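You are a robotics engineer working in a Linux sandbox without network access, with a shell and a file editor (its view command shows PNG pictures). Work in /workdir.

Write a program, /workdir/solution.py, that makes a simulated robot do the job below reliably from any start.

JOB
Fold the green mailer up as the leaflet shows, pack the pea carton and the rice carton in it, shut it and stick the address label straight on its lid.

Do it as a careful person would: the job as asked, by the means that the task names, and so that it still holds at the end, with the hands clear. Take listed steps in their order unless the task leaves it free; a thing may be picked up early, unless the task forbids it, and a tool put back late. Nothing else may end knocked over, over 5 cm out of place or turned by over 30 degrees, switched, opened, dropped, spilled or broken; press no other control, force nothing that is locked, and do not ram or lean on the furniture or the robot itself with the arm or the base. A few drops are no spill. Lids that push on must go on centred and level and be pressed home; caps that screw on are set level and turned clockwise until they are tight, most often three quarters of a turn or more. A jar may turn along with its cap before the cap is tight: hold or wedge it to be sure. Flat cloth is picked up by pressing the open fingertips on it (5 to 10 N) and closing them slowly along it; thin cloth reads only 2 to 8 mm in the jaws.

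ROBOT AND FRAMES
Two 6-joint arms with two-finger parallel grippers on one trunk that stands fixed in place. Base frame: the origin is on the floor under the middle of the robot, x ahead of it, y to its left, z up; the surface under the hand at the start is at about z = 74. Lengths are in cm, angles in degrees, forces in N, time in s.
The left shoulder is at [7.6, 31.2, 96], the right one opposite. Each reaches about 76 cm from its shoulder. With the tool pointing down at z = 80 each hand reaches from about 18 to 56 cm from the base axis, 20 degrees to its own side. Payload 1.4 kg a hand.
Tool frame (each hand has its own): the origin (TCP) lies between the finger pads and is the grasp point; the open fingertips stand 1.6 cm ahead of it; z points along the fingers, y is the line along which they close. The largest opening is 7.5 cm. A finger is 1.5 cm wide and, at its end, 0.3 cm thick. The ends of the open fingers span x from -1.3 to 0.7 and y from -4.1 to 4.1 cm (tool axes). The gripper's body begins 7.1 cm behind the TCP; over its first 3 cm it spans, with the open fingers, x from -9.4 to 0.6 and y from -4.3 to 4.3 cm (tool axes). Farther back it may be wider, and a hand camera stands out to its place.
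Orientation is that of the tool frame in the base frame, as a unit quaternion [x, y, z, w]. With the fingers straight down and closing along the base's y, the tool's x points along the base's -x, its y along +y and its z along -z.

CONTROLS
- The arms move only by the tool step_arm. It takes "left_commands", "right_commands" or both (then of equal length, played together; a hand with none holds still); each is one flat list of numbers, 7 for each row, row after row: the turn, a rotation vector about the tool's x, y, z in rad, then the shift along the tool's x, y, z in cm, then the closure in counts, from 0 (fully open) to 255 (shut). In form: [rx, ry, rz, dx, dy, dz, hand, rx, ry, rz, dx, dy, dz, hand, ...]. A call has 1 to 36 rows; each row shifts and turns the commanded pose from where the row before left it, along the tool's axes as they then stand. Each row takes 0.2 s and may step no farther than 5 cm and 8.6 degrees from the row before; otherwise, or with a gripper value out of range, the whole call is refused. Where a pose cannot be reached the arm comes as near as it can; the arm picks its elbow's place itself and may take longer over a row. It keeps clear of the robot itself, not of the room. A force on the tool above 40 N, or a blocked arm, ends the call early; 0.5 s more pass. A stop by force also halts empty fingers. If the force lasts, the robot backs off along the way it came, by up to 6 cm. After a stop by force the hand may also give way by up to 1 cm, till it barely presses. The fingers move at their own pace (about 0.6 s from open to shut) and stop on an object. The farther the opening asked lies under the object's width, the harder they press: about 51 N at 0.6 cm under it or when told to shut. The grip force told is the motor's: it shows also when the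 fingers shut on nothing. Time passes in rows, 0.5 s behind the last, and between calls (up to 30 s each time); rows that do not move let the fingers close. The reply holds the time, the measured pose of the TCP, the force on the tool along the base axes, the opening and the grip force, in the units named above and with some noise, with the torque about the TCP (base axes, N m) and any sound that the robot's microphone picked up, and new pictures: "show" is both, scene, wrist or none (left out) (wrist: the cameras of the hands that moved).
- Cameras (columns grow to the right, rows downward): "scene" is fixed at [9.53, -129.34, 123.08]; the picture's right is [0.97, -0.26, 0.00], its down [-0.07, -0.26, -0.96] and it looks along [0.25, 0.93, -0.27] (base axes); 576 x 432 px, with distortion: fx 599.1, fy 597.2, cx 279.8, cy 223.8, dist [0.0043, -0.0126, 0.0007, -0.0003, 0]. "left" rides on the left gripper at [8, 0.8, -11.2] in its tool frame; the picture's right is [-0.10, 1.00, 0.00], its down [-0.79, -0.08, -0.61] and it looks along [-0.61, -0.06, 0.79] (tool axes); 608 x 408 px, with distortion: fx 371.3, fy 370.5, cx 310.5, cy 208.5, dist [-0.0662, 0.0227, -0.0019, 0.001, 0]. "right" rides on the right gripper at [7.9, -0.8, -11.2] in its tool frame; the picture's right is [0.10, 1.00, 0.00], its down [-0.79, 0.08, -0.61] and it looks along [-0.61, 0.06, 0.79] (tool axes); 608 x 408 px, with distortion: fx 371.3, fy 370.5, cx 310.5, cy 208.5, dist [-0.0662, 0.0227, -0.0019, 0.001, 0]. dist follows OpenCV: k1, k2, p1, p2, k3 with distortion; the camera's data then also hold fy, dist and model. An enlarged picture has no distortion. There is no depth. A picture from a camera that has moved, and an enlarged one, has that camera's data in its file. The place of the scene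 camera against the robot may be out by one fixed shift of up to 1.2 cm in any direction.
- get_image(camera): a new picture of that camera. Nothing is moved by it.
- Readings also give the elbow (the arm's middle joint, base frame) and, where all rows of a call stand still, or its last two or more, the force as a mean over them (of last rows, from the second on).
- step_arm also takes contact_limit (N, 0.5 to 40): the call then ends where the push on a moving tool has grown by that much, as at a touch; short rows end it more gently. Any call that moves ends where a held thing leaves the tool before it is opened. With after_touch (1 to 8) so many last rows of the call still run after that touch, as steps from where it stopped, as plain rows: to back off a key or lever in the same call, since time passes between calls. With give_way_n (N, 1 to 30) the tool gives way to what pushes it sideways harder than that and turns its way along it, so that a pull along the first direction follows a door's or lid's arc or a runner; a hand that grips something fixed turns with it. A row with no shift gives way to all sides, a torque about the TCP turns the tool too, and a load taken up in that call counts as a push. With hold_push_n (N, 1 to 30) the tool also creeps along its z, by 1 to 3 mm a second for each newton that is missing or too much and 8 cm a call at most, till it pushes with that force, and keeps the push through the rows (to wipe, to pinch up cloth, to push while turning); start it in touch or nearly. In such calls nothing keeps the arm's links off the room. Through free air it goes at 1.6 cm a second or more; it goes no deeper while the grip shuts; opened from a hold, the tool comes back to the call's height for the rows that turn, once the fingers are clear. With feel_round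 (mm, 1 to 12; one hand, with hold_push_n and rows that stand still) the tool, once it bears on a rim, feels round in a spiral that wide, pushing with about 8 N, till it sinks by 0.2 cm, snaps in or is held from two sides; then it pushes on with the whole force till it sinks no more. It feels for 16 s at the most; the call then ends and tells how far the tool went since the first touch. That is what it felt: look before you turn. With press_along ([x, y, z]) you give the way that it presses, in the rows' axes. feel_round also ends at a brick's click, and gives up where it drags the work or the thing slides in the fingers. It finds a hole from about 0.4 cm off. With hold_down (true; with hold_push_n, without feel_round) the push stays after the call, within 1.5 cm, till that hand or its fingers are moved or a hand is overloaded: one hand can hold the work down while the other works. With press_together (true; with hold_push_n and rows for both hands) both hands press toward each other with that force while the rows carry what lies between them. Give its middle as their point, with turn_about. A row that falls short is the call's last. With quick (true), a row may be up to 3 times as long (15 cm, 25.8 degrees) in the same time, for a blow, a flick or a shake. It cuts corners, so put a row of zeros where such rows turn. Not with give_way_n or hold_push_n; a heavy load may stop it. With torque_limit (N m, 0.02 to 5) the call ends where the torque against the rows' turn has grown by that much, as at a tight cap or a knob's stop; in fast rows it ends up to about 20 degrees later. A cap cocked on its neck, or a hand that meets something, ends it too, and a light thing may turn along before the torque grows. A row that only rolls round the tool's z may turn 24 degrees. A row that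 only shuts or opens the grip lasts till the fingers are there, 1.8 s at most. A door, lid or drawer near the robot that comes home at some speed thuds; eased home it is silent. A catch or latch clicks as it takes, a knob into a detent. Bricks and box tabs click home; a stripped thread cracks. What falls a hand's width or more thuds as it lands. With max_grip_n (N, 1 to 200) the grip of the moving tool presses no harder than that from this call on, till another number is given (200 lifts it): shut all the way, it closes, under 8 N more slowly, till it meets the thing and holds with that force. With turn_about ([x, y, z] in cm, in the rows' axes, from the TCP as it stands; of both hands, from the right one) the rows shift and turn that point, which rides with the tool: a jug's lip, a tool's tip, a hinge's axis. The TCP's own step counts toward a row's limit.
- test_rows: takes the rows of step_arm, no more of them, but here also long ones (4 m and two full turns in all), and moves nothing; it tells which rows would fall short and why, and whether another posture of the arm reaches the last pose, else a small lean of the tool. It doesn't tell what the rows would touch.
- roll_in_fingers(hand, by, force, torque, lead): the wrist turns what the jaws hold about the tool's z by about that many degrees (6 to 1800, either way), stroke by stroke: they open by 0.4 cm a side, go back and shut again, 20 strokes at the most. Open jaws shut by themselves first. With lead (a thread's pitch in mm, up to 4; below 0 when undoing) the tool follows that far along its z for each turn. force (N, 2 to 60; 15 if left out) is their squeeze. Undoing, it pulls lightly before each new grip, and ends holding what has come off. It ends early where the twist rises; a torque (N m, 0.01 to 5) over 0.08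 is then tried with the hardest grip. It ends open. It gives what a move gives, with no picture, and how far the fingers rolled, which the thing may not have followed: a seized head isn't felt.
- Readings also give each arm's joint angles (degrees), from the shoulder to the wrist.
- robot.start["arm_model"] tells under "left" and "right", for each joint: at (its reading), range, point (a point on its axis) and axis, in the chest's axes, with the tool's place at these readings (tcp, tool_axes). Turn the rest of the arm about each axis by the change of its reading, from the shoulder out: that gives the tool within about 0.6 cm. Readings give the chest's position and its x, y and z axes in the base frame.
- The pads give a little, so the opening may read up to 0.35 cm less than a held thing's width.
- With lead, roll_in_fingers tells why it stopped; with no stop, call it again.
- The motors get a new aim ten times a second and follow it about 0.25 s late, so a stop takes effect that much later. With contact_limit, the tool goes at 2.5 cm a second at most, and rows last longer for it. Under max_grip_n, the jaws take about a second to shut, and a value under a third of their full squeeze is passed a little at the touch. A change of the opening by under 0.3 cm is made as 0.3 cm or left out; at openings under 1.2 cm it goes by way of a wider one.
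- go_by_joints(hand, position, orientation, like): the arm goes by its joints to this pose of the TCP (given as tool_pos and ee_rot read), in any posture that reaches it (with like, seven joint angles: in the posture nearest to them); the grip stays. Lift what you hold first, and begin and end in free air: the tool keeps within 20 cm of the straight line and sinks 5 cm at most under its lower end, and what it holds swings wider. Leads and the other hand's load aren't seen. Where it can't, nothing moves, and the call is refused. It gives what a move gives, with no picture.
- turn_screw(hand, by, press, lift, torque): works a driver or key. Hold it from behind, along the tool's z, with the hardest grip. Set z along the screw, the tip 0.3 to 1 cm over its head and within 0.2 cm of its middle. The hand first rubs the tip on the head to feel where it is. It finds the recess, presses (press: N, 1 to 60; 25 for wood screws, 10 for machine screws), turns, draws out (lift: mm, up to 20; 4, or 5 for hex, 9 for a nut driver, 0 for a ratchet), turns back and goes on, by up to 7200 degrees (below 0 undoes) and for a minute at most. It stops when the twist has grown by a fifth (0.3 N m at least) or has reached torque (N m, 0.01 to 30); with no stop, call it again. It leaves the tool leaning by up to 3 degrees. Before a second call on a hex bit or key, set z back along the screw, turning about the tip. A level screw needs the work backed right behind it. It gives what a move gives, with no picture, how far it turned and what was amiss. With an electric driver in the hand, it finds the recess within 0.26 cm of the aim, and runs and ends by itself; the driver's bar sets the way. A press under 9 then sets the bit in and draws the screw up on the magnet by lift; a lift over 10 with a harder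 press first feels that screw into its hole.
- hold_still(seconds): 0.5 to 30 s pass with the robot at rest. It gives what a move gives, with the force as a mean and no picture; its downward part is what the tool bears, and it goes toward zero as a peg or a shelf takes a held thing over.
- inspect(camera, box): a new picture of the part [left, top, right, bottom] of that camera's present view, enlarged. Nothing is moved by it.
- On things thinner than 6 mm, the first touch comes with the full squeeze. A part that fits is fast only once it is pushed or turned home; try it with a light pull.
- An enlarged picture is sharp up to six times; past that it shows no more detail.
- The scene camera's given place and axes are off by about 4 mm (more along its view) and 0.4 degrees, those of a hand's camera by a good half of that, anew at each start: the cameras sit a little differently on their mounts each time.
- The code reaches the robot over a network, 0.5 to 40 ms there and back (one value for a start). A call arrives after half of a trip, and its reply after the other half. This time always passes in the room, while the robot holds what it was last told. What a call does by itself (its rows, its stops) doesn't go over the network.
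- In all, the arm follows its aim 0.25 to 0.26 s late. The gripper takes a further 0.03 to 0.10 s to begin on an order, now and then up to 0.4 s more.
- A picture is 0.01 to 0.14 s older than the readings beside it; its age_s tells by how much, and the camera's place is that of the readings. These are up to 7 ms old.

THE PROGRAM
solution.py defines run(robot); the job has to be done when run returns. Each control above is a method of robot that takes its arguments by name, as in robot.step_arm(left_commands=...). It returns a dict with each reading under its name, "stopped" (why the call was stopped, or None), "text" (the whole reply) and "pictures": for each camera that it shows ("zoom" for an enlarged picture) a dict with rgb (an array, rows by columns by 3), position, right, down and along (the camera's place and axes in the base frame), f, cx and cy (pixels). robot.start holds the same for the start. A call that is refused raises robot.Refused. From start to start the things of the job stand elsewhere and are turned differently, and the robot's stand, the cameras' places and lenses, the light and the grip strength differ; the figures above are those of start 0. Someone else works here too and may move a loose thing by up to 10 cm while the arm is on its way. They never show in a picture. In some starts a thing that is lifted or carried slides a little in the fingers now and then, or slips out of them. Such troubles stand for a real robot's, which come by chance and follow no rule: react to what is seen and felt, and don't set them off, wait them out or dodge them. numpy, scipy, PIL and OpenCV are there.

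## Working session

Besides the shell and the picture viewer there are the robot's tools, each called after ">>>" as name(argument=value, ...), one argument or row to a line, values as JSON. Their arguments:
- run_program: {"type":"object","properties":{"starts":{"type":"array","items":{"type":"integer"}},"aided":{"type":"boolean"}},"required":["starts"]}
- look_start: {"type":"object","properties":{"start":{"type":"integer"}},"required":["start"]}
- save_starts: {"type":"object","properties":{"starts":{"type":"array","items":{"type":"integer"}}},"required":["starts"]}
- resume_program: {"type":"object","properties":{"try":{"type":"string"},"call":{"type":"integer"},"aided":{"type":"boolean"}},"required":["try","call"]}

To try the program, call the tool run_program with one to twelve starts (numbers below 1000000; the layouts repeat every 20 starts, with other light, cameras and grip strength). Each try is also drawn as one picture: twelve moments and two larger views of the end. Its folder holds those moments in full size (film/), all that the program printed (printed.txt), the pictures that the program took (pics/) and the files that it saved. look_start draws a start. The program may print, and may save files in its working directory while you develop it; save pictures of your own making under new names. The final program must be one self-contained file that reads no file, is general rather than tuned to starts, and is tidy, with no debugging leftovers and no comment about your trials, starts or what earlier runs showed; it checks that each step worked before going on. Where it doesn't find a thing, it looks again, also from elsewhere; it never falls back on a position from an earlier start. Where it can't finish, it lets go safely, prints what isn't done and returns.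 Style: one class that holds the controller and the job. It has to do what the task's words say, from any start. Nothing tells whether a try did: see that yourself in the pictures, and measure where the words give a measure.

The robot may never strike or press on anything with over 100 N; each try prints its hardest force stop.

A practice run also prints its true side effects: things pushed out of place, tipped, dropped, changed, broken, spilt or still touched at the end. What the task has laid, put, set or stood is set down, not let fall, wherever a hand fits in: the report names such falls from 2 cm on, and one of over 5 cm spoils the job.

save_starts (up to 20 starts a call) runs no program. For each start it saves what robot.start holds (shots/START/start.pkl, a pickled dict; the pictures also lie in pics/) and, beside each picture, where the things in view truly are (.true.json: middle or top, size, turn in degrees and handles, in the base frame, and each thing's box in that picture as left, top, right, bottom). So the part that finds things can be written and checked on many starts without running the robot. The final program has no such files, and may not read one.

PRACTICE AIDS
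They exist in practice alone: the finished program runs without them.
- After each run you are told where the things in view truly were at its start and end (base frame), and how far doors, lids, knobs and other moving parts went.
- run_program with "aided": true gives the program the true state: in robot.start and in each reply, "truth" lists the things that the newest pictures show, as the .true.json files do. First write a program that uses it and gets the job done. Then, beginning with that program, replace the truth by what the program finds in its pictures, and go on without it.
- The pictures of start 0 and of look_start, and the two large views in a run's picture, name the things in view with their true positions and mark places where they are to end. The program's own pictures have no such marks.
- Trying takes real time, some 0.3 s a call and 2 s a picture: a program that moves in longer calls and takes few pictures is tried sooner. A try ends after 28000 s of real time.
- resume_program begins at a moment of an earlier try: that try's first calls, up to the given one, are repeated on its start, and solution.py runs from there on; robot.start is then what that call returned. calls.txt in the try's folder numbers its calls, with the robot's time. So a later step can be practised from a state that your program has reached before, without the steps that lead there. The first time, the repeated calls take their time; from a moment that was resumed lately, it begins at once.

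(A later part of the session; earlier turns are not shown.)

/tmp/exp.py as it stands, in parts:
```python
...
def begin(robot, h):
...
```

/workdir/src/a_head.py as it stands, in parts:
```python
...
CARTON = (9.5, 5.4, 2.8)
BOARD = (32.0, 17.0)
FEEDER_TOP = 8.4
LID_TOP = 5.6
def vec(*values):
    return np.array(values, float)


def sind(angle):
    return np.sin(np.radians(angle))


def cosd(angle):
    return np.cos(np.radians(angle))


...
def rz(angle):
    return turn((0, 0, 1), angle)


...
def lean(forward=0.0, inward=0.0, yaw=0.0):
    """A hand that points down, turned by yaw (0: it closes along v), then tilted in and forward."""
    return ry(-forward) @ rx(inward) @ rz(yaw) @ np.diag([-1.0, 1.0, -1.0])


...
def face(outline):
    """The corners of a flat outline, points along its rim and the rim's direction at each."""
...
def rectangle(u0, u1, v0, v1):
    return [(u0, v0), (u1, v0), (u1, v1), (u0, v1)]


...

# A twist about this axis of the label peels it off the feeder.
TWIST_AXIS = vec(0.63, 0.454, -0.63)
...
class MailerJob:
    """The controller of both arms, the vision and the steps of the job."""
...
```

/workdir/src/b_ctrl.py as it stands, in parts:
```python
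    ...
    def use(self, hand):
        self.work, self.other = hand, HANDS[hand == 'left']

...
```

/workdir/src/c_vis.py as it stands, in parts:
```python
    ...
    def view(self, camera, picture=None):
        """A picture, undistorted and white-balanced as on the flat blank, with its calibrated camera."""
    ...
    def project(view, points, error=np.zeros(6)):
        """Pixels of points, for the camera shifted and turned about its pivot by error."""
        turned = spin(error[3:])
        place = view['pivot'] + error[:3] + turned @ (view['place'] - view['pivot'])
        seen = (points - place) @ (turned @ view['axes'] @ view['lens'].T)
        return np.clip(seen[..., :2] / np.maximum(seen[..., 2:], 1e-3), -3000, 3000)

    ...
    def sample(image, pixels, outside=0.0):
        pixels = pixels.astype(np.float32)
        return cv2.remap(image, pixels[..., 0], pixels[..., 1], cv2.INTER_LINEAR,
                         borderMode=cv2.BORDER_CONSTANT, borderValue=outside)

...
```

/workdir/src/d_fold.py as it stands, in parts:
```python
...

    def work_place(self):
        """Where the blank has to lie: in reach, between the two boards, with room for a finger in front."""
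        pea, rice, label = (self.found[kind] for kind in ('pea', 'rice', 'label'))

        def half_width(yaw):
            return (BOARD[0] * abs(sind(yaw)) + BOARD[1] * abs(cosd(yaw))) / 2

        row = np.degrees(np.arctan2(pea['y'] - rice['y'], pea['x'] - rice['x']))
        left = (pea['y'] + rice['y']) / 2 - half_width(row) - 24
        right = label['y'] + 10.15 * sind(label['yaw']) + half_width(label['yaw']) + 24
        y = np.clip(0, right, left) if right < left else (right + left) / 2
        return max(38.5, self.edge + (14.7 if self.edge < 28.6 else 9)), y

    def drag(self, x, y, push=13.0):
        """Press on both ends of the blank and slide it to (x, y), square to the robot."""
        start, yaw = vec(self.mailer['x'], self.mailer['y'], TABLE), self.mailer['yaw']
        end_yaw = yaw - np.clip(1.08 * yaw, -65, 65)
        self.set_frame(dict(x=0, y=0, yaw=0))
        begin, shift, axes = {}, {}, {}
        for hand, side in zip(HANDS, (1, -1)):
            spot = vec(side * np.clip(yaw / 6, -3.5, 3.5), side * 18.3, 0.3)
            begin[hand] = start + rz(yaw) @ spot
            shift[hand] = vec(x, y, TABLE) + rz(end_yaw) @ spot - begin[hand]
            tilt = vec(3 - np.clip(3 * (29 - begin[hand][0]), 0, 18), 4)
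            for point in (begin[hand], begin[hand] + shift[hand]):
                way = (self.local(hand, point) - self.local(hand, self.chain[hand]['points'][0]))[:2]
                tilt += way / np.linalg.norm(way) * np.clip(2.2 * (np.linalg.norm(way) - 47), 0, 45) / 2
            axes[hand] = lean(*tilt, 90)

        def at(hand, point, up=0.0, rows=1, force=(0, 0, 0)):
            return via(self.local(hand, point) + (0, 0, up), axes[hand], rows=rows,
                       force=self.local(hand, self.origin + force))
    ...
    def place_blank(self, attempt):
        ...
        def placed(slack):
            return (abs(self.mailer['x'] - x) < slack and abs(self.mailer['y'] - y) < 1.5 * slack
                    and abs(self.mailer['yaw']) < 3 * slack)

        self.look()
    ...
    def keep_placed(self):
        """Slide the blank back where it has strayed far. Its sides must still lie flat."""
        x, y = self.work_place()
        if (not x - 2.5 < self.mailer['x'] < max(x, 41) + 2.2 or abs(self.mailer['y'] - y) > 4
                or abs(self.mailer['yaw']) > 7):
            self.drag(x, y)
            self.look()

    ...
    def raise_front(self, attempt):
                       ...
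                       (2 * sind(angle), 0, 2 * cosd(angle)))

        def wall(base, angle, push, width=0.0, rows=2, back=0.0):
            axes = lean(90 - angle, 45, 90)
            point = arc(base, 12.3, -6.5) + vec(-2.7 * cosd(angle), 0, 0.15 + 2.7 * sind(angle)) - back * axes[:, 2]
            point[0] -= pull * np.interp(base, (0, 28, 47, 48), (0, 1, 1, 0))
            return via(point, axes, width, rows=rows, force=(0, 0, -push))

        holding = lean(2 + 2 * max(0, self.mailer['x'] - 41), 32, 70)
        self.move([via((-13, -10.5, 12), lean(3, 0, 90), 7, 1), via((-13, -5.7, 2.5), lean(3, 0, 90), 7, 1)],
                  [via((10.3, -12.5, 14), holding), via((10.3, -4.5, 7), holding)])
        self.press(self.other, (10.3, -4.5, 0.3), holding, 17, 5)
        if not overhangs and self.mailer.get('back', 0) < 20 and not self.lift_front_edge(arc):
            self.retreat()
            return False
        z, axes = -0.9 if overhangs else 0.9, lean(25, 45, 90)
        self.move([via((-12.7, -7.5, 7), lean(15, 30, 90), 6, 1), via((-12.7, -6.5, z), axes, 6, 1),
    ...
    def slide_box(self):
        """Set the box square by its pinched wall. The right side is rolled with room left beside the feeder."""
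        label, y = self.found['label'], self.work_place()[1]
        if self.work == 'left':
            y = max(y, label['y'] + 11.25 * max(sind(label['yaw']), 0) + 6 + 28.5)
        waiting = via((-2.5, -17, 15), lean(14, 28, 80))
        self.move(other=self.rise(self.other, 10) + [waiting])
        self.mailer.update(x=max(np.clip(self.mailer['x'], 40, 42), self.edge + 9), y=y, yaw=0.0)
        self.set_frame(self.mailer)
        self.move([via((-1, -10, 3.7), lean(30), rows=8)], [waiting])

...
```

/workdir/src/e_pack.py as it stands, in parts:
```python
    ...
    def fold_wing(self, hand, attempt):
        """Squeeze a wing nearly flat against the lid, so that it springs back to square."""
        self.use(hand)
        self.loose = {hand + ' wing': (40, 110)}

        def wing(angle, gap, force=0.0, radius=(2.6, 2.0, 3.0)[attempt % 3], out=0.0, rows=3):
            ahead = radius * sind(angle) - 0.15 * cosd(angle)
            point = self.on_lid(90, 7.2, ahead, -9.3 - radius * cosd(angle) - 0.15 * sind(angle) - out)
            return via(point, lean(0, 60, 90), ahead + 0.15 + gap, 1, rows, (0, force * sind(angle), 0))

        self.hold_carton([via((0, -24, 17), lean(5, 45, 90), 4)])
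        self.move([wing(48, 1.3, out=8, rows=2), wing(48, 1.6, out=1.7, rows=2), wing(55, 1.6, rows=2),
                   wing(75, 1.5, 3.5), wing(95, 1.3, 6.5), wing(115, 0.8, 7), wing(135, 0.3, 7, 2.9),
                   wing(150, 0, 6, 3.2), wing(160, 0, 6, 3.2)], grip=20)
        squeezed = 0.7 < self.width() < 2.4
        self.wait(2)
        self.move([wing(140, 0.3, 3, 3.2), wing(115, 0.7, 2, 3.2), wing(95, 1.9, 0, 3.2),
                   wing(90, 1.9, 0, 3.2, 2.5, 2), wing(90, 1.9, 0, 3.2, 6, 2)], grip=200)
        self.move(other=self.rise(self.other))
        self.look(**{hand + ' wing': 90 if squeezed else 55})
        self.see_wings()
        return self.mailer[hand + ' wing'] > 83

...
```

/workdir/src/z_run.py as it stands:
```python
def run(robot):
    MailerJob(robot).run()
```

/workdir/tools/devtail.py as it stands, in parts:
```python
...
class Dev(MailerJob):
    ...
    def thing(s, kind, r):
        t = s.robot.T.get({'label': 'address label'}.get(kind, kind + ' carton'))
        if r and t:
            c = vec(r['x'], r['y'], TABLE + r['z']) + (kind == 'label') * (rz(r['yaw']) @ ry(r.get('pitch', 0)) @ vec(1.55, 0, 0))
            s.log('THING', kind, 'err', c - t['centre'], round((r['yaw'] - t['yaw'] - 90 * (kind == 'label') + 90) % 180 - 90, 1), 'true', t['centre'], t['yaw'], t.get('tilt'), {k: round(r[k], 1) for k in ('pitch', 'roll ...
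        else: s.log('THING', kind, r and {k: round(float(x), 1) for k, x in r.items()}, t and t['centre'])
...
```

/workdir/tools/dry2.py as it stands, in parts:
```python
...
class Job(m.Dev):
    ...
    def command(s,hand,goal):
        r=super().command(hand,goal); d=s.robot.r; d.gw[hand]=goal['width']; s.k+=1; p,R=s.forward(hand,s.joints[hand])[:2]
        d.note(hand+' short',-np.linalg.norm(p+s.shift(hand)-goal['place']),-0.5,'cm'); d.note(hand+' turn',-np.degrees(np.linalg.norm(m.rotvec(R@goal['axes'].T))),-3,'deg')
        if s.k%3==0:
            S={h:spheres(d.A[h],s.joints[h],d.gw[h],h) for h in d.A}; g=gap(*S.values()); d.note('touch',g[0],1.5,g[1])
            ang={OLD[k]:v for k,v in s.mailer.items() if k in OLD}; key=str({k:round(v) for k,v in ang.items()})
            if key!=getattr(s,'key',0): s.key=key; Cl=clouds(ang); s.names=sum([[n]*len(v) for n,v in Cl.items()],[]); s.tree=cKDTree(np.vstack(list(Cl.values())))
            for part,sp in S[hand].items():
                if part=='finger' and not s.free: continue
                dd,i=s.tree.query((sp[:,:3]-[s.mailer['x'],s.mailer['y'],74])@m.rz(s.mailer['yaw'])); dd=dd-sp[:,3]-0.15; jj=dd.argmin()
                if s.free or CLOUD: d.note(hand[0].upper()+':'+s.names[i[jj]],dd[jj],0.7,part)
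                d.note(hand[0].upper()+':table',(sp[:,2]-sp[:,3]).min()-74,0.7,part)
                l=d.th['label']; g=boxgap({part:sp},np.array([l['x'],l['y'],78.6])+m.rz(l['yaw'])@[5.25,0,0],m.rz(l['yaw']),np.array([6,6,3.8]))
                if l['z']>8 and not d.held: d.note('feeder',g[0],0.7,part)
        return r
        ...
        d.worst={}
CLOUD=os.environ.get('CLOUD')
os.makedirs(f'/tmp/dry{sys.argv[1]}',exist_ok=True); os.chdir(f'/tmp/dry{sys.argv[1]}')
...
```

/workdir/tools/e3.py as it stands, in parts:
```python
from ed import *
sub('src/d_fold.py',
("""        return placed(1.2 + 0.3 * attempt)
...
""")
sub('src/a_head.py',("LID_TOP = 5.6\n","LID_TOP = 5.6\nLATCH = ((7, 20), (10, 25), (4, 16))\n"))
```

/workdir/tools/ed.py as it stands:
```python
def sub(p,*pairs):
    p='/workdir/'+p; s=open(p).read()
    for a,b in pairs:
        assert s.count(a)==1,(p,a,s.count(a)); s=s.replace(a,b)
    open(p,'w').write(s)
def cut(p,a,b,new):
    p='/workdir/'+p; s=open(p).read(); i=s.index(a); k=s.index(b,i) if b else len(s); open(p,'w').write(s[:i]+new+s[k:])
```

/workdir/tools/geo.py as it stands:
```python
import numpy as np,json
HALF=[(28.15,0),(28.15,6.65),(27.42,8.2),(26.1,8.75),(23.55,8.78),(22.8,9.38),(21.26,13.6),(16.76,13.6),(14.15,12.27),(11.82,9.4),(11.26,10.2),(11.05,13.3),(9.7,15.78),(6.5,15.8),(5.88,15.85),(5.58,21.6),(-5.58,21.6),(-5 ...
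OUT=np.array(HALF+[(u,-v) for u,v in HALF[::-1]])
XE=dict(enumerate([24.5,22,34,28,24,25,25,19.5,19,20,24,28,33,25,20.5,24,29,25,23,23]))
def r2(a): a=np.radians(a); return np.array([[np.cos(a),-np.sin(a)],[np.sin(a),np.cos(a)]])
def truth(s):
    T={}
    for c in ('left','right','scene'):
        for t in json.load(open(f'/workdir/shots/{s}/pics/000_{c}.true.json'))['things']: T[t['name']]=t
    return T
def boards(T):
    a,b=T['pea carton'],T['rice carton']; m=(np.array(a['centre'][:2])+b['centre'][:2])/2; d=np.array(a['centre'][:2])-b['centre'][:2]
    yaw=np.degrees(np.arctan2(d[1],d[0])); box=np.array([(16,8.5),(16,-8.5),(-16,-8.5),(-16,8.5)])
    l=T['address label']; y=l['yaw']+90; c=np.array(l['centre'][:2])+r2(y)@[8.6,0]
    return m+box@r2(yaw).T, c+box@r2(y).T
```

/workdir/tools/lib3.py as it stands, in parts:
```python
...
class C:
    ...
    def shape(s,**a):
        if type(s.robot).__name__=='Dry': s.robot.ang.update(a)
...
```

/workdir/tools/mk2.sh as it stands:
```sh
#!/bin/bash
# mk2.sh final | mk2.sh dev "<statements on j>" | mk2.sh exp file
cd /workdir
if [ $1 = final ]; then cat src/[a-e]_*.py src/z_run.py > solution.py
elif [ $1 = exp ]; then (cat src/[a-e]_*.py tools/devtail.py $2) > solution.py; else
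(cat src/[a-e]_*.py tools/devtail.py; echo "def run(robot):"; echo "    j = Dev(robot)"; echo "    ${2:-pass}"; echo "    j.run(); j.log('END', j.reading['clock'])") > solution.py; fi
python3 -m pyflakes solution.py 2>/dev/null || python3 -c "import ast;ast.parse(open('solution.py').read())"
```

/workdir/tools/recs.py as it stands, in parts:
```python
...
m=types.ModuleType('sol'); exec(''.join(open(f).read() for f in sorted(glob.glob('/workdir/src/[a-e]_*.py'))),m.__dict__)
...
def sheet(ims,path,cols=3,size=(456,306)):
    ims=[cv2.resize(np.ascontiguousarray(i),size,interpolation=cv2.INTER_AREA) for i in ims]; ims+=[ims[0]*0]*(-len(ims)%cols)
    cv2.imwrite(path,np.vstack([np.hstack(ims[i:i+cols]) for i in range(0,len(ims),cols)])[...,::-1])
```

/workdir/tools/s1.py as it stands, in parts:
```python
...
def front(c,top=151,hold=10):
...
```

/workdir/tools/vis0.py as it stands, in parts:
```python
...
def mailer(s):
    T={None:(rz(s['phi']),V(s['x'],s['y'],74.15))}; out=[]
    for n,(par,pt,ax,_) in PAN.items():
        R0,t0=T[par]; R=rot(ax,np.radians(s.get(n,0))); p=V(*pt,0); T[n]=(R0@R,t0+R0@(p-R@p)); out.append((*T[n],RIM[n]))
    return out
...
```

View /tmp/a.jpg

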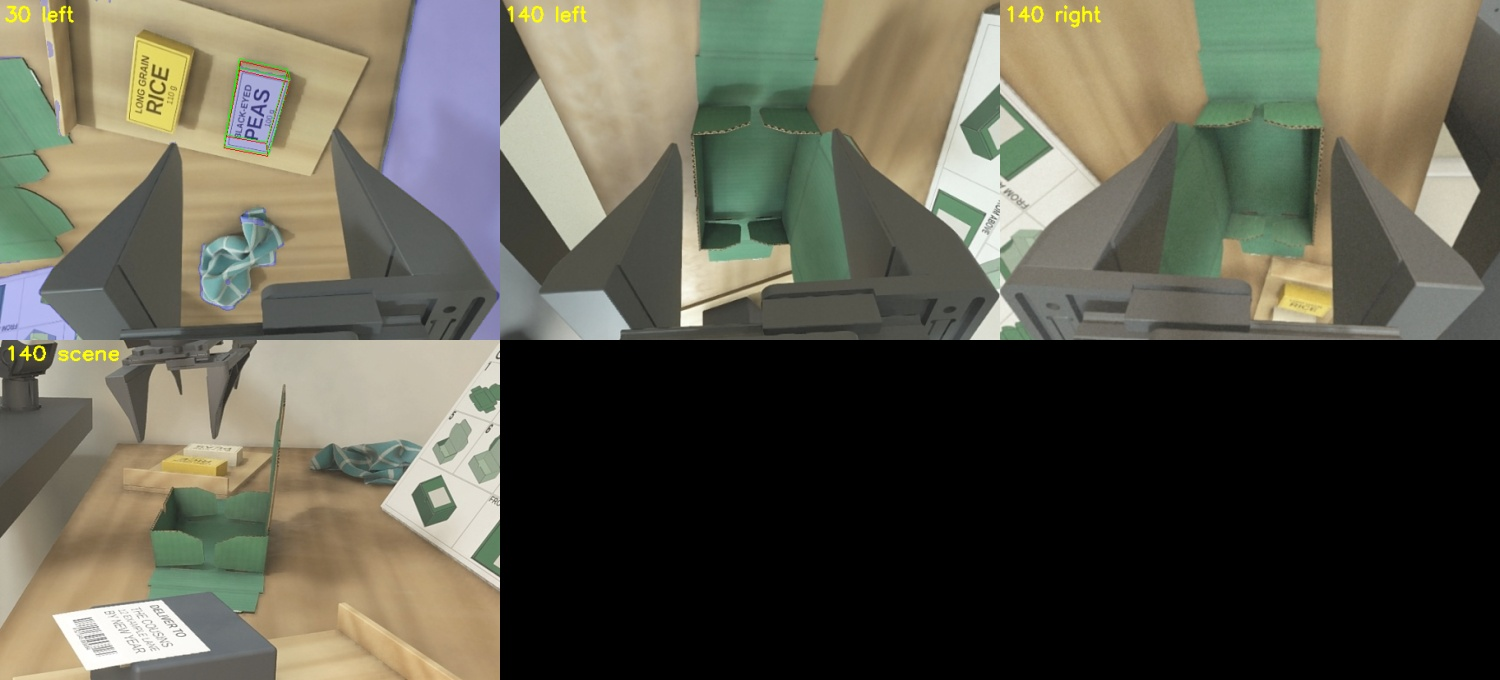

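```bash
cd /workdir/tools; python3 - <<'E'
import sys; sys.path.insert(0,'/workdir/tools')
from geo import *
from recs import m
import types,pickle
np.set_printoptions(precision=1,suppress=True)
for k in range(20):
    T=truth(k); j=m.MailerJob(types.SimpleNamespace(start=pickle.load(open(f'/workdir/shots/{k}/start.pkl','rb')))); j.edge=XE[k]
    f=lambda t,d:dict(x=t['centre'][0],y=t['centre'][1],yaw=t['yaw']+d)
    j.found={'pea':f(T['pea carton'],0),'rice':f(T['rice carton'],0),'label':f(T['address label'],90)}; l=j.found['label']; l['x']-=1.55*m.cosd(l['yaw']); l['y']-=1.55*m.sind(l['yaw'])
    x,y=j.work_place(); gb,fb=boards(T); b=T.get('parcel goods board')
    if b: gb=np.array(b['centre'][:2])+np.array([(8.5,16),(8.5,-16),(-8.5,-16),(-8.5,16)])@r2(b['yaw']).T
    g=gb[np.argsort(gb[:,1])[:2]]-[x,y]; h=fb[np.argsort(-fb[:,1])[:2]]-[x,y]
    fd=np.array([l['x'],l['y']])+np.array([(-0.75,6),(11.25,6)])@r2(l['yaw']).T-[x,y]
    print(k,np.array([x,y]),'goods',g[0],g[1],'fboard',h[0],h[1],'feeder',fd[0],fd[1],[n for n in T if 'green' not in n and n not in('pea carton','rice carton','address label','parcel goods board')][:3])
E
```

```text
0 [39.2 -3.1] goods [-10.1  23.7] [21.5 28.7] fboard [ 16.9 -23.9] [-12.5 -36.4] feeder [ -6.9 -36.7] [  4.2 -32. ] []
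1 [38.5  0. ] goods [-9.1 24. ] [22.9 24. ] fboard [ 20.3 -28.3] [-10.  -38.7] feeder [ -4.3 -39.4] [  7.  -35.5] []
2 [ 43.  -12.4] goods [-1.2 24. ] [30.7 26.9] fboard [ 25.5 -27.7] [ -5.5 -35.4] feeder [  0.  -36.6] [ 11.7 -33.7] []
3 [42.7 -6.4] goods [-3.2 24. ] [13.7 25.4] fboard [ 25.1 -27.7] [ -6.7 -31.6] feeder [ -1.3 -33.4] [ 10.6 -32. ] []
4 [38.7 -9.3] goods [ 9.5 24. ] [-6.7 29.3] fboard [ -8.  -28.8] [ 23.6 -33.3] feeder [ -3.3 -32. ] [  8.5 -33.7] []
5 [39.7  0.9] goods [19.1 23.2] [-12.6  27.7] fboard [ -5.9 -23.1] [ 26.  -25.4] feeder [ -1. -26.] [ 11.  -26.8] ['label feeder']
6 [39.7  0.7] goods [ 5.  26.3] [20.7 32.9] fboard [-11. -24.] [ 20.6 -28.5] feeder [ -6.3 -27.2] [  5.5 -28.9] []
7 [38.5 -6.8] goods [-6.8 24. ] [-18.8  36.1] fboard [ 21.4 -26.7] [-10.5 -29.5] feeder [ -5.2 -31.6] [  6.7 -30.5] []
8 [38.5  1.5] goods [13.5 28.4] [-17.9  34.5] fboard [-16.6 -24. ] [ 15.4 -24.6] feeder [-11.5 -26.6] [  0.5 -26.8] ['label feeder', 'parcel label board']
9 [38.5 -9.8] goods [-0.2 24. ] [-16.1  30.1] fboard [ 14.2 -24.9] [-14.8 -38.4] feeder [ -9.1 -38.5] [  1.8 -33.4] []
10 [38.7  1.2] goods [-11.1  23.9] [20.8 25.6] fboard [ 24.7 -23.8] [ -6.9 -29.4] feeder [ -1.4 -31. ] [ 10.4 -28.9] []
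11 [ 42.7 -11.3] goods [ 5.2 24. ] [21.  30.3] fboard [ 21.4 -28.1] [-10.6 -28.1] feeder [ -5.5 -30.6] [  6.5 -30.6] []
12 [42. -4.] goods [-0.3 24. ] [31.7 24.9] fboard [ 30. -25.] [ -1.9 -27.8] feeder [  3.4 -29.8] [ 15.3 -28.8] []
13 [39.7  0. ] goods [-2.3 28.6] [-14.5  40.4] fboard [ 18.8 -25.4] [-12.6 -31.5] feeder [ -7.1 -32.9] [  4.7 -30.7] ['label feeder', 'parcel label board']
14 [38.5  4.7] goods [-0.4 28.8] [-15.7  36.3] fboard [ 13.7 -24. ] [-16.6 -34.4] feeder [-10.9 -35.1] [  0.4 -31.2] []
15 [38.7 -6.9] goods [-7.3 24. ] [24.7 25.2] fboard [ 23.7 -29.8] [ -8.1 -33.7] feeder [ -2.7 -35.5] [  9.2 -34.1] []
16 [38.5 -7.4] goods [29.2 24. ] [-2.7 26. ] fboard [ 27.5 -28.7] [ -4.3 -32.6] feeder [  1.1 -34.5] [ 13. -33.] []
17 [39.7 -7.7] goods [-11.3  23.4] [20.5 26.7] fboard [ 21.5 -23.5] [-10.1 -28.5] feeder [ -4.7 -30.2] [  7.1 -28.3] []
18 [38.5 -0.3] goods [ 5.9 23.9] [-10.7  27.7] fboard [ 15.6 -23.8] [-15.8 -29.9] feeder [-10.3 -31.4] [  1.5 -29.1] []
19 [38.5  1.6] goods [-4.1 28.9] [12.7 31.7] fboard [ -8.6 -24. ] [ 23.3 -25.7] feeder [ -3.7 -26.8] [  8.3 -27.4] []
```

```bash
cd /workdir/tools; cat > /tmp/t2.py <<'E'
import sys; sys.path.insert(0,'/workdir/tools')
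from recs import *
from geo import truth
import json
ims=[]
for k in range(20):
    T=truth(k); b=T.get('parcel goods board'); st=pickle.load(open(f'/workdir/shots/{k}/start.pkl','rb')); j=m.MailerJob(types.SimpleNamespace(start=st))
    p=st['pictures']['left']; v=j.view('left',p); im=cv2.undistort(p['rgb'],v['lens'],np.array(p['dist'],float))
    a,r=np.array(T['pea carton']['centre']),np.array(T['rice carton']['centre']); c=(a+r)/2
    g=np.stack(np.meshgrid(np.arange(-22,22,.2),np.arange(22,-22,-.2)),-1); P=np.dstack([c[0]+g[...,1],c[1]-g[...,0],np.full(g.shape[:2],75.)])
    o=j.sample(im,j.project(v,P)); cv2.putText(o,f"{k} {b and b['yaw']}",(5,20),0,.6,(255,0,0),2); ims.append(o)
sheet(ims,'/tmp/a.jpg',7,(200,200))
E
python3 /tmp/t2.py
```

```text
(no output)
```

View /tmp/a.jpg

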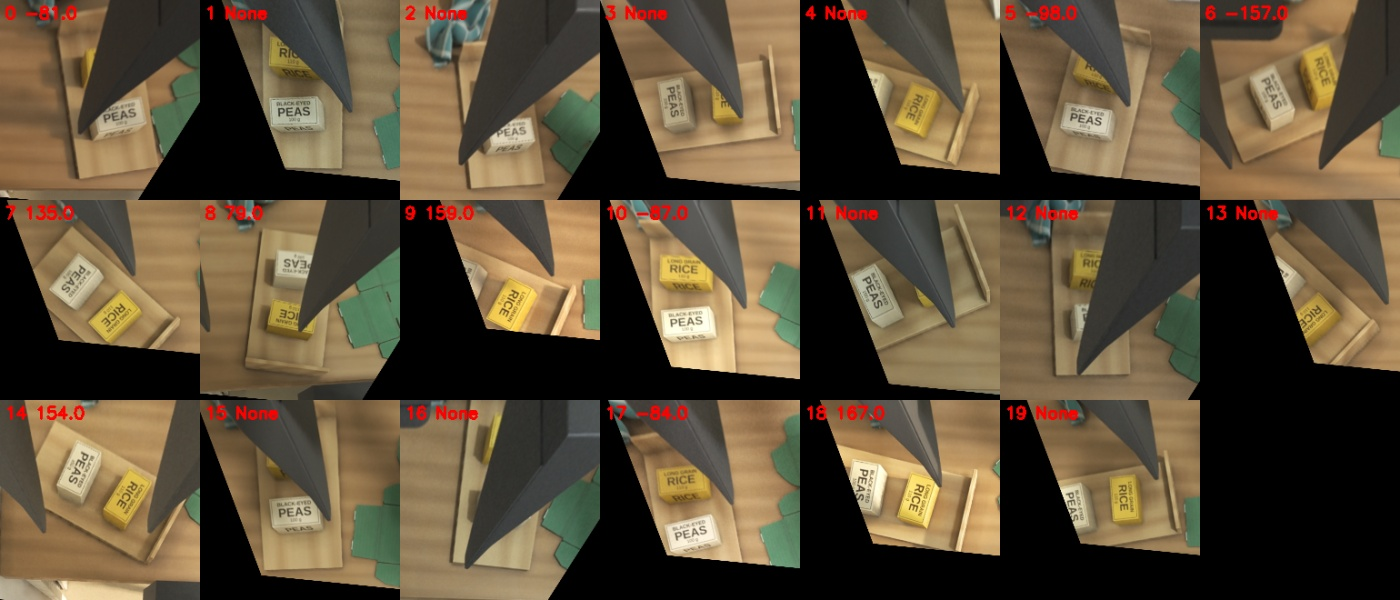

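```bash
cd /workdir/tools; python3 - <<'E'
s=open('dry2.py').read()
s=s.replace("""            for part,sp in S[hand].items():
""","""            if os.environ.get('SWEEP') and s.stepname!='survey':
                import traceback; fn=[f.name for f in traceback.extract_stack(limit=8) if f.name not in('command','plan','move','press','both')][-1]; sp=np.vstack([v for k,v in S[hand].items() if k!='upper']); L=(sp[:,:3]-[s.mailer['x'],s.mailer['y'],74])@m.rz(s.mailer['yaw']); SW.append((s.stepname,fn,np.c_[L,sp[:,3]]))
            for part,sp in S[hand].items():
""").replace("CLOUD=os.environ.get('CLOUD')","CLOUD=os.environ.get('CLOUD'); SW=[]")+"pickle.dump(SW,open('/tmp/sweep.pkl','wb'))\n"
open('dry2.py','w').write(s)
E
time SWEEP=1 python3 dry2.py 13 2>&1 | cut -c1-200 | tail -32
```

```text
 fold_side l/square_front:1194 touch 1.1 body-body
 fold_side l/square_back:1203 left turn -4.0 deg
 fold_side r/square_back:1203 right turn -4.4 deg
FAILED fold_wing l 0 268
FAILED fold_wing l 1 282
FAILED fold_wing l 2 296
Not finished: the left lid wing is not folded (the step failed each time); the steps after that are not done.
t 633 at 39.8 -0.1
real	0m27.324s
user	0m27.319s
sys	0m0.298s
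```

```bash
cd /workdir/tools; cat > /tmp/t3.py <<'E'
import pickle,numpy as np,collections
SW=pickle.load(open('/tmp/sweep.pkl','rb')); G=collections.defaultdict(list)
for st,fn,a in SW:
    if fn in('drag','park','pick_carton','look_down_at','pack'): continue
    G[(st.split()[0],fn)].append(a)
us=np.arange(-22,23,4)
for h in (0.9,3.9,8.4):
    print('h',h,us)
    for k,v in G.items():
        a=np.vstack(v); a=a[a[:,2]-a[:,3]<h+0.4]; 
        if not len(a): continue
        r=np.sqrt(np.maximum(a[:,3]**2-np.maximum(a[:,2]-h-0.4,0)**2,0)); o=[max([0,*(abs(a[:,1])+r)[abs(a[:,0]-u)<2+r*0.7]]) for u in us]
        if max(o)>19: print('  ',k,np.round(o,1))
E
python3 /tmp/t3.py; grep -E "LOOK|STEP" /tmp/dry13/log.txt | tail -12 | cut -c1-150
```

```text
h 0.9 [-22 -18 -14 -10  -6  -2   2   6  10  14  18  22]
   ('fold_side', 'raise_side') [ 0.   0.   0.   0.   0.  23.3 23.2  0.   0.   0.   0.   0. ]
h 3.9 [-22 -18 -14 -10  -6  -2   2   6  10  14  18  22]
   ('raise_front', 'raise_front') [ 0.  11.7 11.7 22.5 22.5 22.3  0.   0.   7.6  0.   0.   0. ]
   ('fold_front', 'fold_front') [ 0.   0.   4.3  5.1  7.2  7.2 19.1  0.   0.   0.   0.   0. ]
   ('fold_ears', 'fold_ears') [ 0.   0.  21.6 20.9 26.  25.5 23.5 20.4 16.1  0.   0.   0. ]
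   ('fold_side', 'raise_side') [ 0.   0.   0.   0.   0.  24.6 24.4  0.   0.   0.   0.   0. ]
   ('fold_side', 'roll_side') [ 0.   0.   0.   0.  20.1 19.6 18.8  0.   0.   0.   0.   0. ]
h 8.4 [-22 -18 -14 -10  -6  -2   2   6  10  14  18  22]
   ('raise_front', 'raise_front') [ 0.  14.  20.1 26.4 26.4 22.9 14.  19.6 19.6 11.3  0.   0. ]
   ('fold_front', 'fold_front') [ 0.   0.  19.1 19.2 19.2 19.2 20.2 11.3  0.   0.   0.   0. ]
   ('fold_front', 'feel_height') [ 0.   0.   0.   9.9 19.2 19.2  0.   0.   0.   0.   0.   0. ]
   ('fold_front', 'flatten') [ 0.   0.   0.  18.8 19.2 19.2  0.   0.   0.   0.   0.   0. ]
   ('fold_back', 'fold_back') [ 0.   0.  19.6 20.9 20.9 26.7 27.1 29.7  0.  13.9 24.1 22.2]
   ('fold_back', 'feel_height') [ 0.   0.   0.   0.   0.  10.3 19.8 10.3  0.   0.   0.   0. ]
   ('fold_back', 'flatten') [ 0.  18.3 19.7 20.9 24.1 26.7 26.7  0.   0.   0.   0.   0. ]
   ('fold_ears', 'hold_base') [ 0.  0.  0.  0. 19. 19. 10.  0.  0.  0.  0.  0.]
   ('fold_ears', 'fold_ears') [ 0.  23.6 25.3 26.2 26.7 26.5 24.7 25.  26.7 26.7 23.4  0. ]
   ('fold_side', 'hold_base') [ 0.  0.  0.  0. 19. 19. 10.  0.  0.  0.  0.  0.]
   ('fold_side', 'raise_side') [ 0.   0.  24.3 22.8 27.4 27.4 27.2 25.8  0.   0.   0.   0. ]
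   ('fold_side', 'roll_side') [ 0.   0.  23.1 20.  26.2 26.4 26.1  0.   0.   0.   0.   0. ]
   ('fold_side', 'slide_box') [ 0.   0.   0.   0.  19.  19.  11.2  0.   0.   0.   0.   0. ]
[240] STEP 11 fold_wing r 0 t 519.8 real 22
[251] LOOK True at 40.0 -0.0 0.1 rG=94 b=0 || true 
[253] LOOK True at 39.9 0.0 0.3 lid=-1 lG=49 rG=91 b=0 || true 
[254] STEP 12 fold_wing l 0 t 546.9000000000001 real 23
[265] LOOK True at 40.0 0.0 0.3 lG=83 b=0 || true 
[267] LOOK True at 39.9 -0.1 -0.1 lid=-2 lG=81 rG=89 b=0 || true 
[268] STEP 12 fold_wing l 1 t 574.0000000000002 real 24
[279] LOOK True at 40.0 -0.0 0.2 lG=85 b=0 || true 
[281] LOOK True at 39.8 -0.1 -0.1 lid=-4 lG=82 rG=86 b=0 || true 
[282] STEP 12 fold_wing l 2 t 601.9000000000004 real 26
[293] LOOK True at 40.0 -0.0 0.2 lG=84 b=0 || true 
[295] LOOK True at 39.8 -0.1 -0.2 lid=-6 lG=81 rG=84 b=0 || true 
```

```bash
cd /workdir/tools; cat > /tmp/t2.py <<'E'
import sys; sys.path.insert(0,'/workdir/tools')
from recs import *
from geo import truth
ims=[]
for k in (8,13,5): print(k,[(n,t['centre'],t['size'],t['yaw']) for n,t in truth(k).items() if 'label' in n])
for k in range(0,20,2):
    T=truth(k); st=pickle.load(open(f'/workdir/shots/{k}/start.pkl','rb')); j=m.MailerJob(types.SimpleNamespace(start=st))
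    p=st['pictures']['scene']; v=j.view('scene',p); c=j.project(v,np.array(T['address label']['centre'])+[6,0,-5]).astype(int); im=np.pad(p['rgb'],((100,100),(150,150),(0,0)))
    ims.append(im[c[1]+25:c[1]+175,c[0]:c[0]+300])
sheet(ims,'/tmp/a.jpg',4,(360,180))
E
python3 /tmp/t2.py
```

```text
8 [('address label', [29.2, -31.1, 82.4], [10.0, 9.2, 0.0], -91.0), ('label feeder', [32.9, -31.2, 78.6], [12.0, 11.8, 7.5], -91.0), ('parcel label board', [37.8, -31.3, 75.9], [17.0, 32.0, 3.9], -91.0)]
13 [('address label', [36.0, -38.4, 82.4], [10.0, 9.2, 0.0], -79.0), ('label feeder', [39.6, -37.7, 78.6], [12.0, 11.8, 7.5], -79.0), ('parcel label board', [44.4, -36.7, 75.9], [17.0, 32.0, 3.9], -79.0)]
5 [('address label', [40.6, -31.2, 82.4], [10.0, 9.2, 0.0], -94.0), ('label feeder', [44.3, -31.5, 78.6], [12.0, 11.8, 7.5], -94.0)]
```

View /tmp/a.jpg

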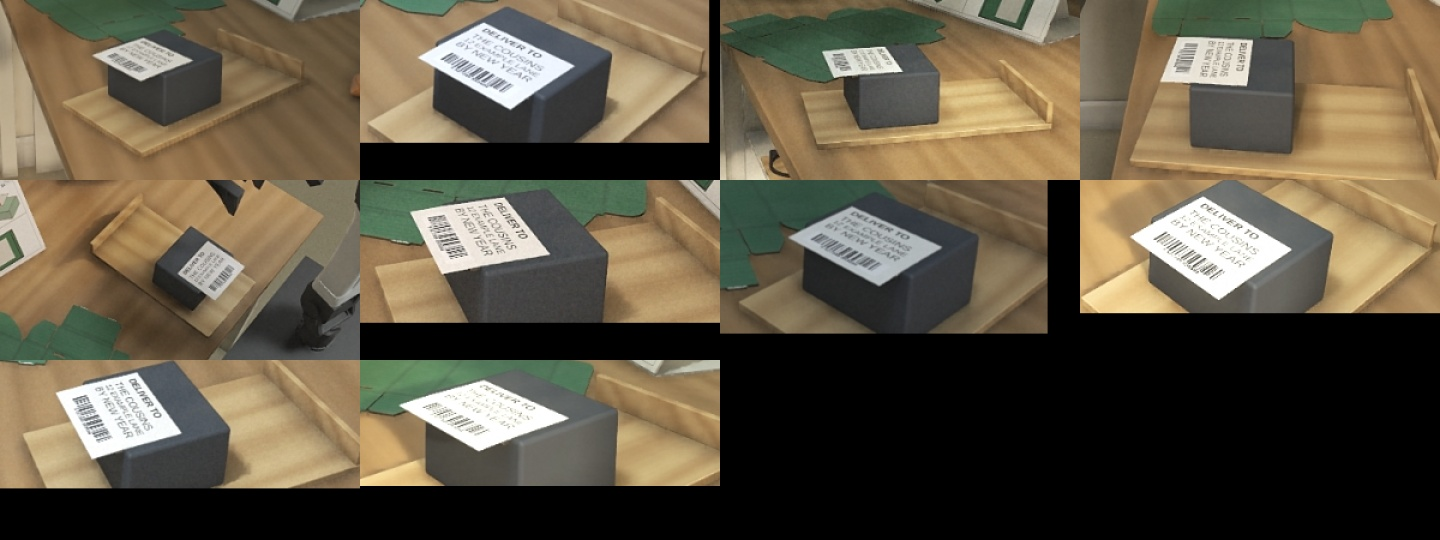

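```bash
cd /workdir/tools; python3 - <<'E'
from ed import *
cut('src/d_fold.py',"    def work_place(self):","    def drag(self",'''    def room(self, x):
        """The least and the greatest y of the blank at which the hands pass the boards and the feeder."""
        pea, rice, label = (self.found[kind] for kind in ('pea', 'rice', 'label'))
        goods = dict(x=(pea['x'] + rice['x']) / 2, y=(pea['y'] + rice['y']) / 2,
                     yaw=np.degrees(np.arctan2(rice['y'] - pea['y'], rice['x'] - pea['x'])))

        def limit(side, thing, outline, sweep):
            points = face(outline)[1] @ rz(thing['yaw']).T + (thing['x'] - x, thing['y'], 0)
            return side * np.min(side * points[:, 1] - np.interp(points[:, 0], *sweep))

        return (max(limit(-1, label, FEEDER_BOARD, SWEEP_LOW), limit(-1, label, FEEDER, SWEEP_HIGH)),
                min(limit(1, goods, GOODS_BOARD, SWEEP_LOW), limit(1, goods, GOODS_LIP, SWEEP_MIDDLE)))

    def work_place(self):
        """Where the blank has to lie: in reach, between the two boards, with room for a finger in front."""
        x = max(38.5, self.edge + (14.7 if self.edge < 28.6 else 9))
        right, left = self.room(x)
        margin = min(1.8, (left - right) / 2)
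        return x, min(max(0, right + margin), left - margin)

    def has_room(self, slack):
        """Whether the blank lies near enough to its place for the hands to pass on both sides."""
        y, (right, left) = self.work_place()[1], self.room(self.mailer['x'])
        return np.clip(right + 0.5, y - 4, y - slack) < self.mailer['y'] < np.clip(left - 0.5, y + slack, y + 4)

''')
sub('src/d_fold.py',
("""            return (abs(self.mailer['x'] - x) < slack and abs(self.mailer['y'] - y) < 1.5 * slack
                    and abs(self.mailer['yaw']) < 3 * slack)
""","""            return abs(self.mailer['x'] - x) < slack and abs(self.mailer['yaw']) < 3 * slack and self.has_room(slack - 0.4)
"""),
("""        if (not x - 2.5 < self.mailer['x'] < max(x, 41) + 2.2 or abs(self.mailer['y'] - y) > 4
                or abs(self.mailer['yaw']) > 7):
""","""        if not (x - 2.5 < self.mailer['x'] < max(x, 41) + 2.2 and abs(self.mailer['yaw']) < 7 and self.has_room(1.3)):
"""),
("""        label, y = self.found['label'], self.work_place()[1]
        if self.work == 'left':
            y = max(y, label['y'] + 11.25 * max(sind(label['yaw']), 0) + 6 + 28.5)
""","""        x = max(np.clip(self.mailer['x'], 40, 42), self.edge + 9)
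        right, left = self.room(x)
        y = max(right + 2.5, min(-3, left + 5)) if self.work == 'left' else min(max(-3, right), left + 5)
"""),
("self.mailer.update(x=max(np.clip(self.mailer['x'], 40, 42), self.edge + 9), y=y, yaw=0.0)","self.mailer.update(x=x, y=y, yaw=0.0)"))
sub('src/a_head.py',("BOARD = (32.0, 17.0)\n",""),
("""# A twist about this axis""","""# Outlines of what stands beside the blank: round the label's origin, and round the middle of the two cartons.
FEEDER, FEEDER_BOARD = rectangle(-0.75, 11.25, -6, 6), rectangle(-5.85, 26.15, -8.5, 8.5)
GOODS_BOARD, GOODS_LIP = rectangle(-16, 16, -8.5, 8.5), rectangle(15, 16, -8.5, 8.5)
# How far out along v the blank and the hands go, over u: at the height of a board, of its lip and of the feeder.
SWEEP_LOW = (-14, -9, -5, 5, 9, 14), (16, 21.6, 23.3, 23.3, 21.6, 16)
SWEEP_MIDDLE = (-22, -14, -9, 1, 5, 14), (16, 23, 26, 26, 24.6, 16)
SWEEP_HIGH = (-24, -12, 16, 24), (20, 26.8, 26.8, 20)

# A twist about this axis"""))
sub('src/e_pack.py',("""        self.use(hand)
        self.loose = {hand + ' wing': (40, 110)}

""","""        self.use(hand)
        self.loose = {}

"""))
E
python3 - <<'E'
import sys; sys.path.insert(0,'/workdir/tools')
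from geo import *
from recs import m
import types,pickle
np.set_printoptions(precision=1,suppress=True)
for k in range(20):
    T=truth(k); j=m.MailerJob(types.SimpleNamespace(start=pickle.load(open(f'/workdir/shots/{k}/start.pkl','rb')))); j.edge=XE[k]
    f=lambda t,d:dict(x=t['centre'][0],y=t['centre'][1],yaw=t['yaw']+d)
    j.found={'pea':f(T['pea carton'],0),'rice':f(T['rice carton'],0),'label':f(T['address label'],90)}; l=j.found['label']; l['x']-=1.55*m.cosd(l['yaw']); l['y']-=1.55*m.sind(l['yaw'])
    x,y=j.work_place(); print(k,np.array([x,y]),np.array(j.room(x)),end=' | ')
E
cd ..; for s in 101 102 105 108 109 112 114 119; do echo $s $(grep -E "DONE|FAILED" runs/094_start$s/log.txt | head -8 | sed -E 's/.*\| //' | tr '\n' ';'); done
```

```text
0 [39.2 -3.5] [-8.4 -1.7] | 1 [38.5 -1.1] [-8.8  0.7] | 2 [ 43.  -13.5] [-19.4 -11.7] | 3 [ 42.7 -10. ] [-11.6  -8.4] | 4 [ 38.7 -10.4] [-14.6  -8.6] | 5 [39.7  2.3] [1.7 2.8] | 6 [39.7  1.6] [0.3 2.9] | 7 [38.5 -9.5] [-10.5  -8.5] | 8 [38.5  3.5] [1.7 8.2] | 9 [ 38.5 -13.5] [-15.5 -11.7] | 10 [38.7  0.6] [-1.   2.1] | 11 [ 42.7 -13.2] [-15.1 -11.4] | 12 [42.  -4.6] [-6.  -3.3] | 13 [39.7  0. ] [-3.9  2.9] | 14 [38.5  2.8] [1.  7.8] | 15 [38.7 -7.9] [-14.2  -6.1] | 16 [38.5 -7. ] [-13.7  -5.2] | 17 [39.7 -8. ] [-9.2 -6.8] | 18 [38.5 -2. ] [-2.6 -1.3] | 19 [38.5  3.1] [1.6 4.6] | 101 39.6 -1.0 3;40.5 -0.3 1;41.0 -0.1 -3;41.7 -0.3 -4;41.8 -0.3 -4;41.8 -0.3 -4;42.1 0.3 -1;42.7 0.4 -1;
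102 46.0 -10.5 -8;44.3 -11.1 -3;45.4 -10.5 -6;46.4 -10.2 -12;44.8 -11.7 -3;44.9 -11.8 -3;44.9 -11.8 -3;42.9 -10.9 -1;
105 39.8 1.0 -2;40.3 0.5 0;40.8 0.3 3;40.8 0.3 1;41.0 0.3 1;41.1 0.3 1;40.4 4.0 -2;41.3 3.9 -2;
108 38.6 2.9 3;39.0 2.5 5;39.4 2.3 7;39.7 1.8 2;39.8 1.7 2;39.9 1.7 2;39.7 3.9 -1;39.3 0.8 0;
109 38.4 -9.4 1;38.7 -8.8 -1;39.2 -8.6 -3;40.0 -8.8 -3;40.0 -8.8 -3;40.1 -8.8 -3;39.5 -9.6 -2;39.5 -9.3 0;
112 44.7 -4.1 -5;43.9 -3.6 -2;44.9 -3.0 -5;45.5 -2.8 -8;44.4 -3.1 -5;44.5 -3.1 -5;44.5 -3.1 -5;43.1 -3.0 0;
114 37.9 5.8 -1;38.5 5.0 0;39.0 4.8 4;39.6 4.7 3;39.6 4.6 3;39.7 4.7 3;39.7 5.2 0;39.2 3.1 0;
119 39.0 3.1 1;39.7 2.8 2;40.1 2.6 5;40.4 2.3 4;40.6 2.3 4;40.7 2.3 4;40.4 3.7 -1;40.8 3.6 -2;
```

```bash
cd /workdir/tools; (python3 dry2.py 9 > /tmp/d9.txt 2>&1 &  python3 dry2.py 11 > /tmp/d11.txt 2>&1; wait; python3 dry2.py 2 > /tmp/d2.txt 2>&1 &  python3 dry2.py 5 > /tmp/d5.txt 2>&1; wait); for k in 9 11 2 5; do echo == $k; cut -c1-190 /tmp/d$k.txt | tail -24; done
```

```text
== 9
 raise_front/lift_front_edge:962 arms 2.3 m5-fore r11
 raise_front/lift_front_edge:962 left turn -4.6 deg; arms 1.7 m5-fore r4
 raise_front/lift_front_edge:965 arms 1.6 m5-fore r0
 fold_back/flatten:1034 left platform 1.1 m4 r3
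 fold_back/fold_back:1104 right turn -3.5 deg
 fold_ears l/fold_ears:1148 left turn -7.5 deg
 fold_ears l/fold_ears:1152 left turn -3.0 deg
 fold_side l/square_front:1211 touch 1.2 body-body
 fold_side r/square_back:1220 right turn -10.5 deg
t 690 at 40.0 -6.6
== 11
 raise_front/lift_front_edge:962 arms 2.5 m5-fore r11
 raise_front/lift_front_edge:962 left turn -10.1 deg; arms 2.5 m5-fore r0
 raise_front/lift_front_edge:965 left turn -6.0 deg; arms 2.3 m5-fore r2
 fold_side l/square_front:1211 touch 1.3 body-body
 fold_side l/square_back:1220 left turn -5.1 deg
 fold_side r/square_back:1220 right turn -10.4 deg
t 695 at 42.0 -5.7
== 2
 place_blank/drag:898 left turn -3.5 deg
 fold_back/fold_back:1104 right turn -3.0 deg
 fold_ears r/fold_ears:1145 right turn -3.3 deg
 fold_ears l/fold_ears:1148 left turn -7.5 deg
 fold_ears l/fold_ears:1152 left turn -3.6 deg
 fold_side l/square_front:1211 touch 1.3 body-body
 fold_side r/square_back:1220 right turn -11.7 deg
t 701 at 42.9 -6.6
== 5
 fold_side l/square_front:1211 touch 1.2 body-body
 fold_side l/square_back:1220 left turn -3.5 deg
t 699 at 40.0 1.8
```

```bash
cd /workdir/tools; python3 - <<'E'
from ed import *
sub('src/d_fold.py',("""        return x, min(max(0, right + margin), left - margin)
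""","""        y = min(max(0, right + margin), left - margin)
        # The front and the back wall need less room at the sides, but both hands near the middle.
        return x, y if self.mailer.get('back', 0) > 70 else max(y, min(-9.5, left + 0.8))
"""),
("holding = lean(2 + 2 * max(0, self.mailer['x'] - 41), 32, 70)","holding = lean(2 + 2 * max(0, self.mailer['x'] - 41), np.interp(self.mailer['y'], (-12, -7), (38, 32)), 70)"))
E
(CLOUD=1 python3 dry2.py 9 7 > /tmp/d9.txt 2>&1 &  python3 dry2.py 11 > /tmp/d11.txt 2>&1; wait); for k in 11; do echo == $k; cut -c1-190 /tmp/d$k.txt | tail -24; done; grep -E "drag|lift_front" /tmp/d9.txt | cut -c1-200; grep -E "drag" /tmp/dry9/log.txt | cut -c1-30 | tr '\n' ' '
```

```text
== 11
 raise_front/lift_front_edge:964 left turn -5.7 deg
 fold_side l/square_front:1213 touch 1.3 body-body
 fold_side l/square_back:1222 left turn -4.9 deg
 fold_side r/square_back:1222 right turn -10.4 deg
t 721 at 42.0 -5.7
 fold_ears r/drag:901 R:rlw 0.7 m5
 fold_ears r/drag:916 L:tf 0.3 m5
 fold_ears r/drag:921 L:tf -0.3 m5
 fold_ears l/drag:916 L:tf 0.2 m5
 fold_ears l/drag:921 L:tf 0.2 m5
```

```bash
cd /workdir/tools; python3 - <<'E'
from ed import *
sub('src/d_fold.py',("""        begin, shift, axes = {}, {}, {}
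""","""        begin, shift, axes = {}, {}, {}
        lid_stands = float(self.mailer.get('back', 0) > 70)
"""),
("spot = vec(side * np.clip(yaw / 6, -3.5, 3.5), side * 18.3, 0.3)","spot = vec(side * np.clip(yaw / 6, -3.5, 3.5) - lid_stands, side * 18.3, 0.3)"),
("tilt = vec(3 - np.clip(3 * (29 - begin[hand][0]), 0, 18), 4)","tilt = vec(3 - np.clip(3 * (29 - begin[hand][0]), 0, 18), 4) + lid_stands * vec(6, 5)"))
E
(CLOUD=1 python3 dry2.py 9 4 > /tmp/d9.txt 2>&1 &  CLOUD=1 python3 dry2.py 13 14 > /tmp/d11.txt 2>&1; wait); grep -E "drag|lift_front" /tmp/d9.txt | cut -c1-200; grep -E "shut_lid|crease_flap|^t " /tmp/d11.txt | cut -c1-200; grep carry_lid /tmp/dry13/log.txt | cut -c1-140
```

```text
 shut_lid/carry_lid:1530 L:tf -0.1 body
 shut_lid/carry_lid:1530 L:tf 0.1 body
 shut_lid/shut_lid:1563 R:lid -0.2 body
 shut_lid/shut_lid:1564 R:lid -0.2 body
t 630 at 40.0 -3.0
```

```bash
cd /workdir; sed -n '/STEP 14/,$p' /tmp/dry13/log.txt | sed 's/  */ /g' | cut -c1-110; tools/mk2.sh dev "j.TRIES=3; j.TRACE={'fold_side','shut_lid','stick_label'}"
```

```text
[281] STEP 14 shut_lid 0 t 601.7000000000003 real 26
[282] move L[ 3.4 -2. 17. ] d[-0. -0. 0.] F[0 0 0] w4.09g0 a0 R[ -4. -25. 17.] d[-0. 0. 0.] F[ 0 1 -1] w7.50g0
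[283] move L[ 2.2 -2. 16.4] d[-0. -0. 0.] F[0 0 0] w3.15g0 a0 
[284] move L[ 0.2 -2. 15.2] d[-0. -0. 0.] F[0 0 0] w3.21g0 a0 
[285] move L[-1.4 -2. 13.7] d[-0. -0. 0.] F[0 0 0] w3.38g0 a0 
[286] move L[-2.8 -2. 12.1] d[-0. -0. 0.] F[0 0 0] w3.62g0 a0 
[287] move L[-3.9 -2. 10.3] d[-0. -0. 0.] F[0 0 0] w3.62g0 a0 
[289] LOOK True at 40.0 -3.0 -0.1 b=0 || true 
[290] move L[-4.7 -2. 8.2] d[-0. -0. 0.] F[0 0 0] w3.62g0 a0 
[291] move L[-5. -2. 6.1] d[-0. -0. 0.] F[0 0 0] w3.71g0 a0 
[292] move L[-5. -2. 5.1] d[-0. -0. 0.] F[0 0 0] w3.97g0 a0 
[293] move R[-2.5 -6.3 7.5] d[-0. -0. 0.] F[ 0 1 -1] w0.26g0 a0 
[294] move L[ -4. -25. 17.] d[ 0. 0. -0.] F[0 0 0] w7.50g0 a0 
[295] move R[-2.5 -6.3 5.6] d[-0. -0. 0.] F[ 0 1 -1] w0.26g0 a0 
[296] move R[-2.5 -6.3 12.7] d[ 0. 0. -0.] F[ 0 1 -1] w0.26g0 a0 
[297] move L[ -3. -19. 19.] d[ 0. 0. -0.] F[0 0 0] w7.50g0 a0 R[ -3. -19. 19.] d[ 0. 0. -0.] F[ 0 1 -1] w7.50g
[300] LOOK True at 40.0 -3.0 0.1 lid=86 tf=91 b=0 || true 
[300] DONE shut_lid 
```

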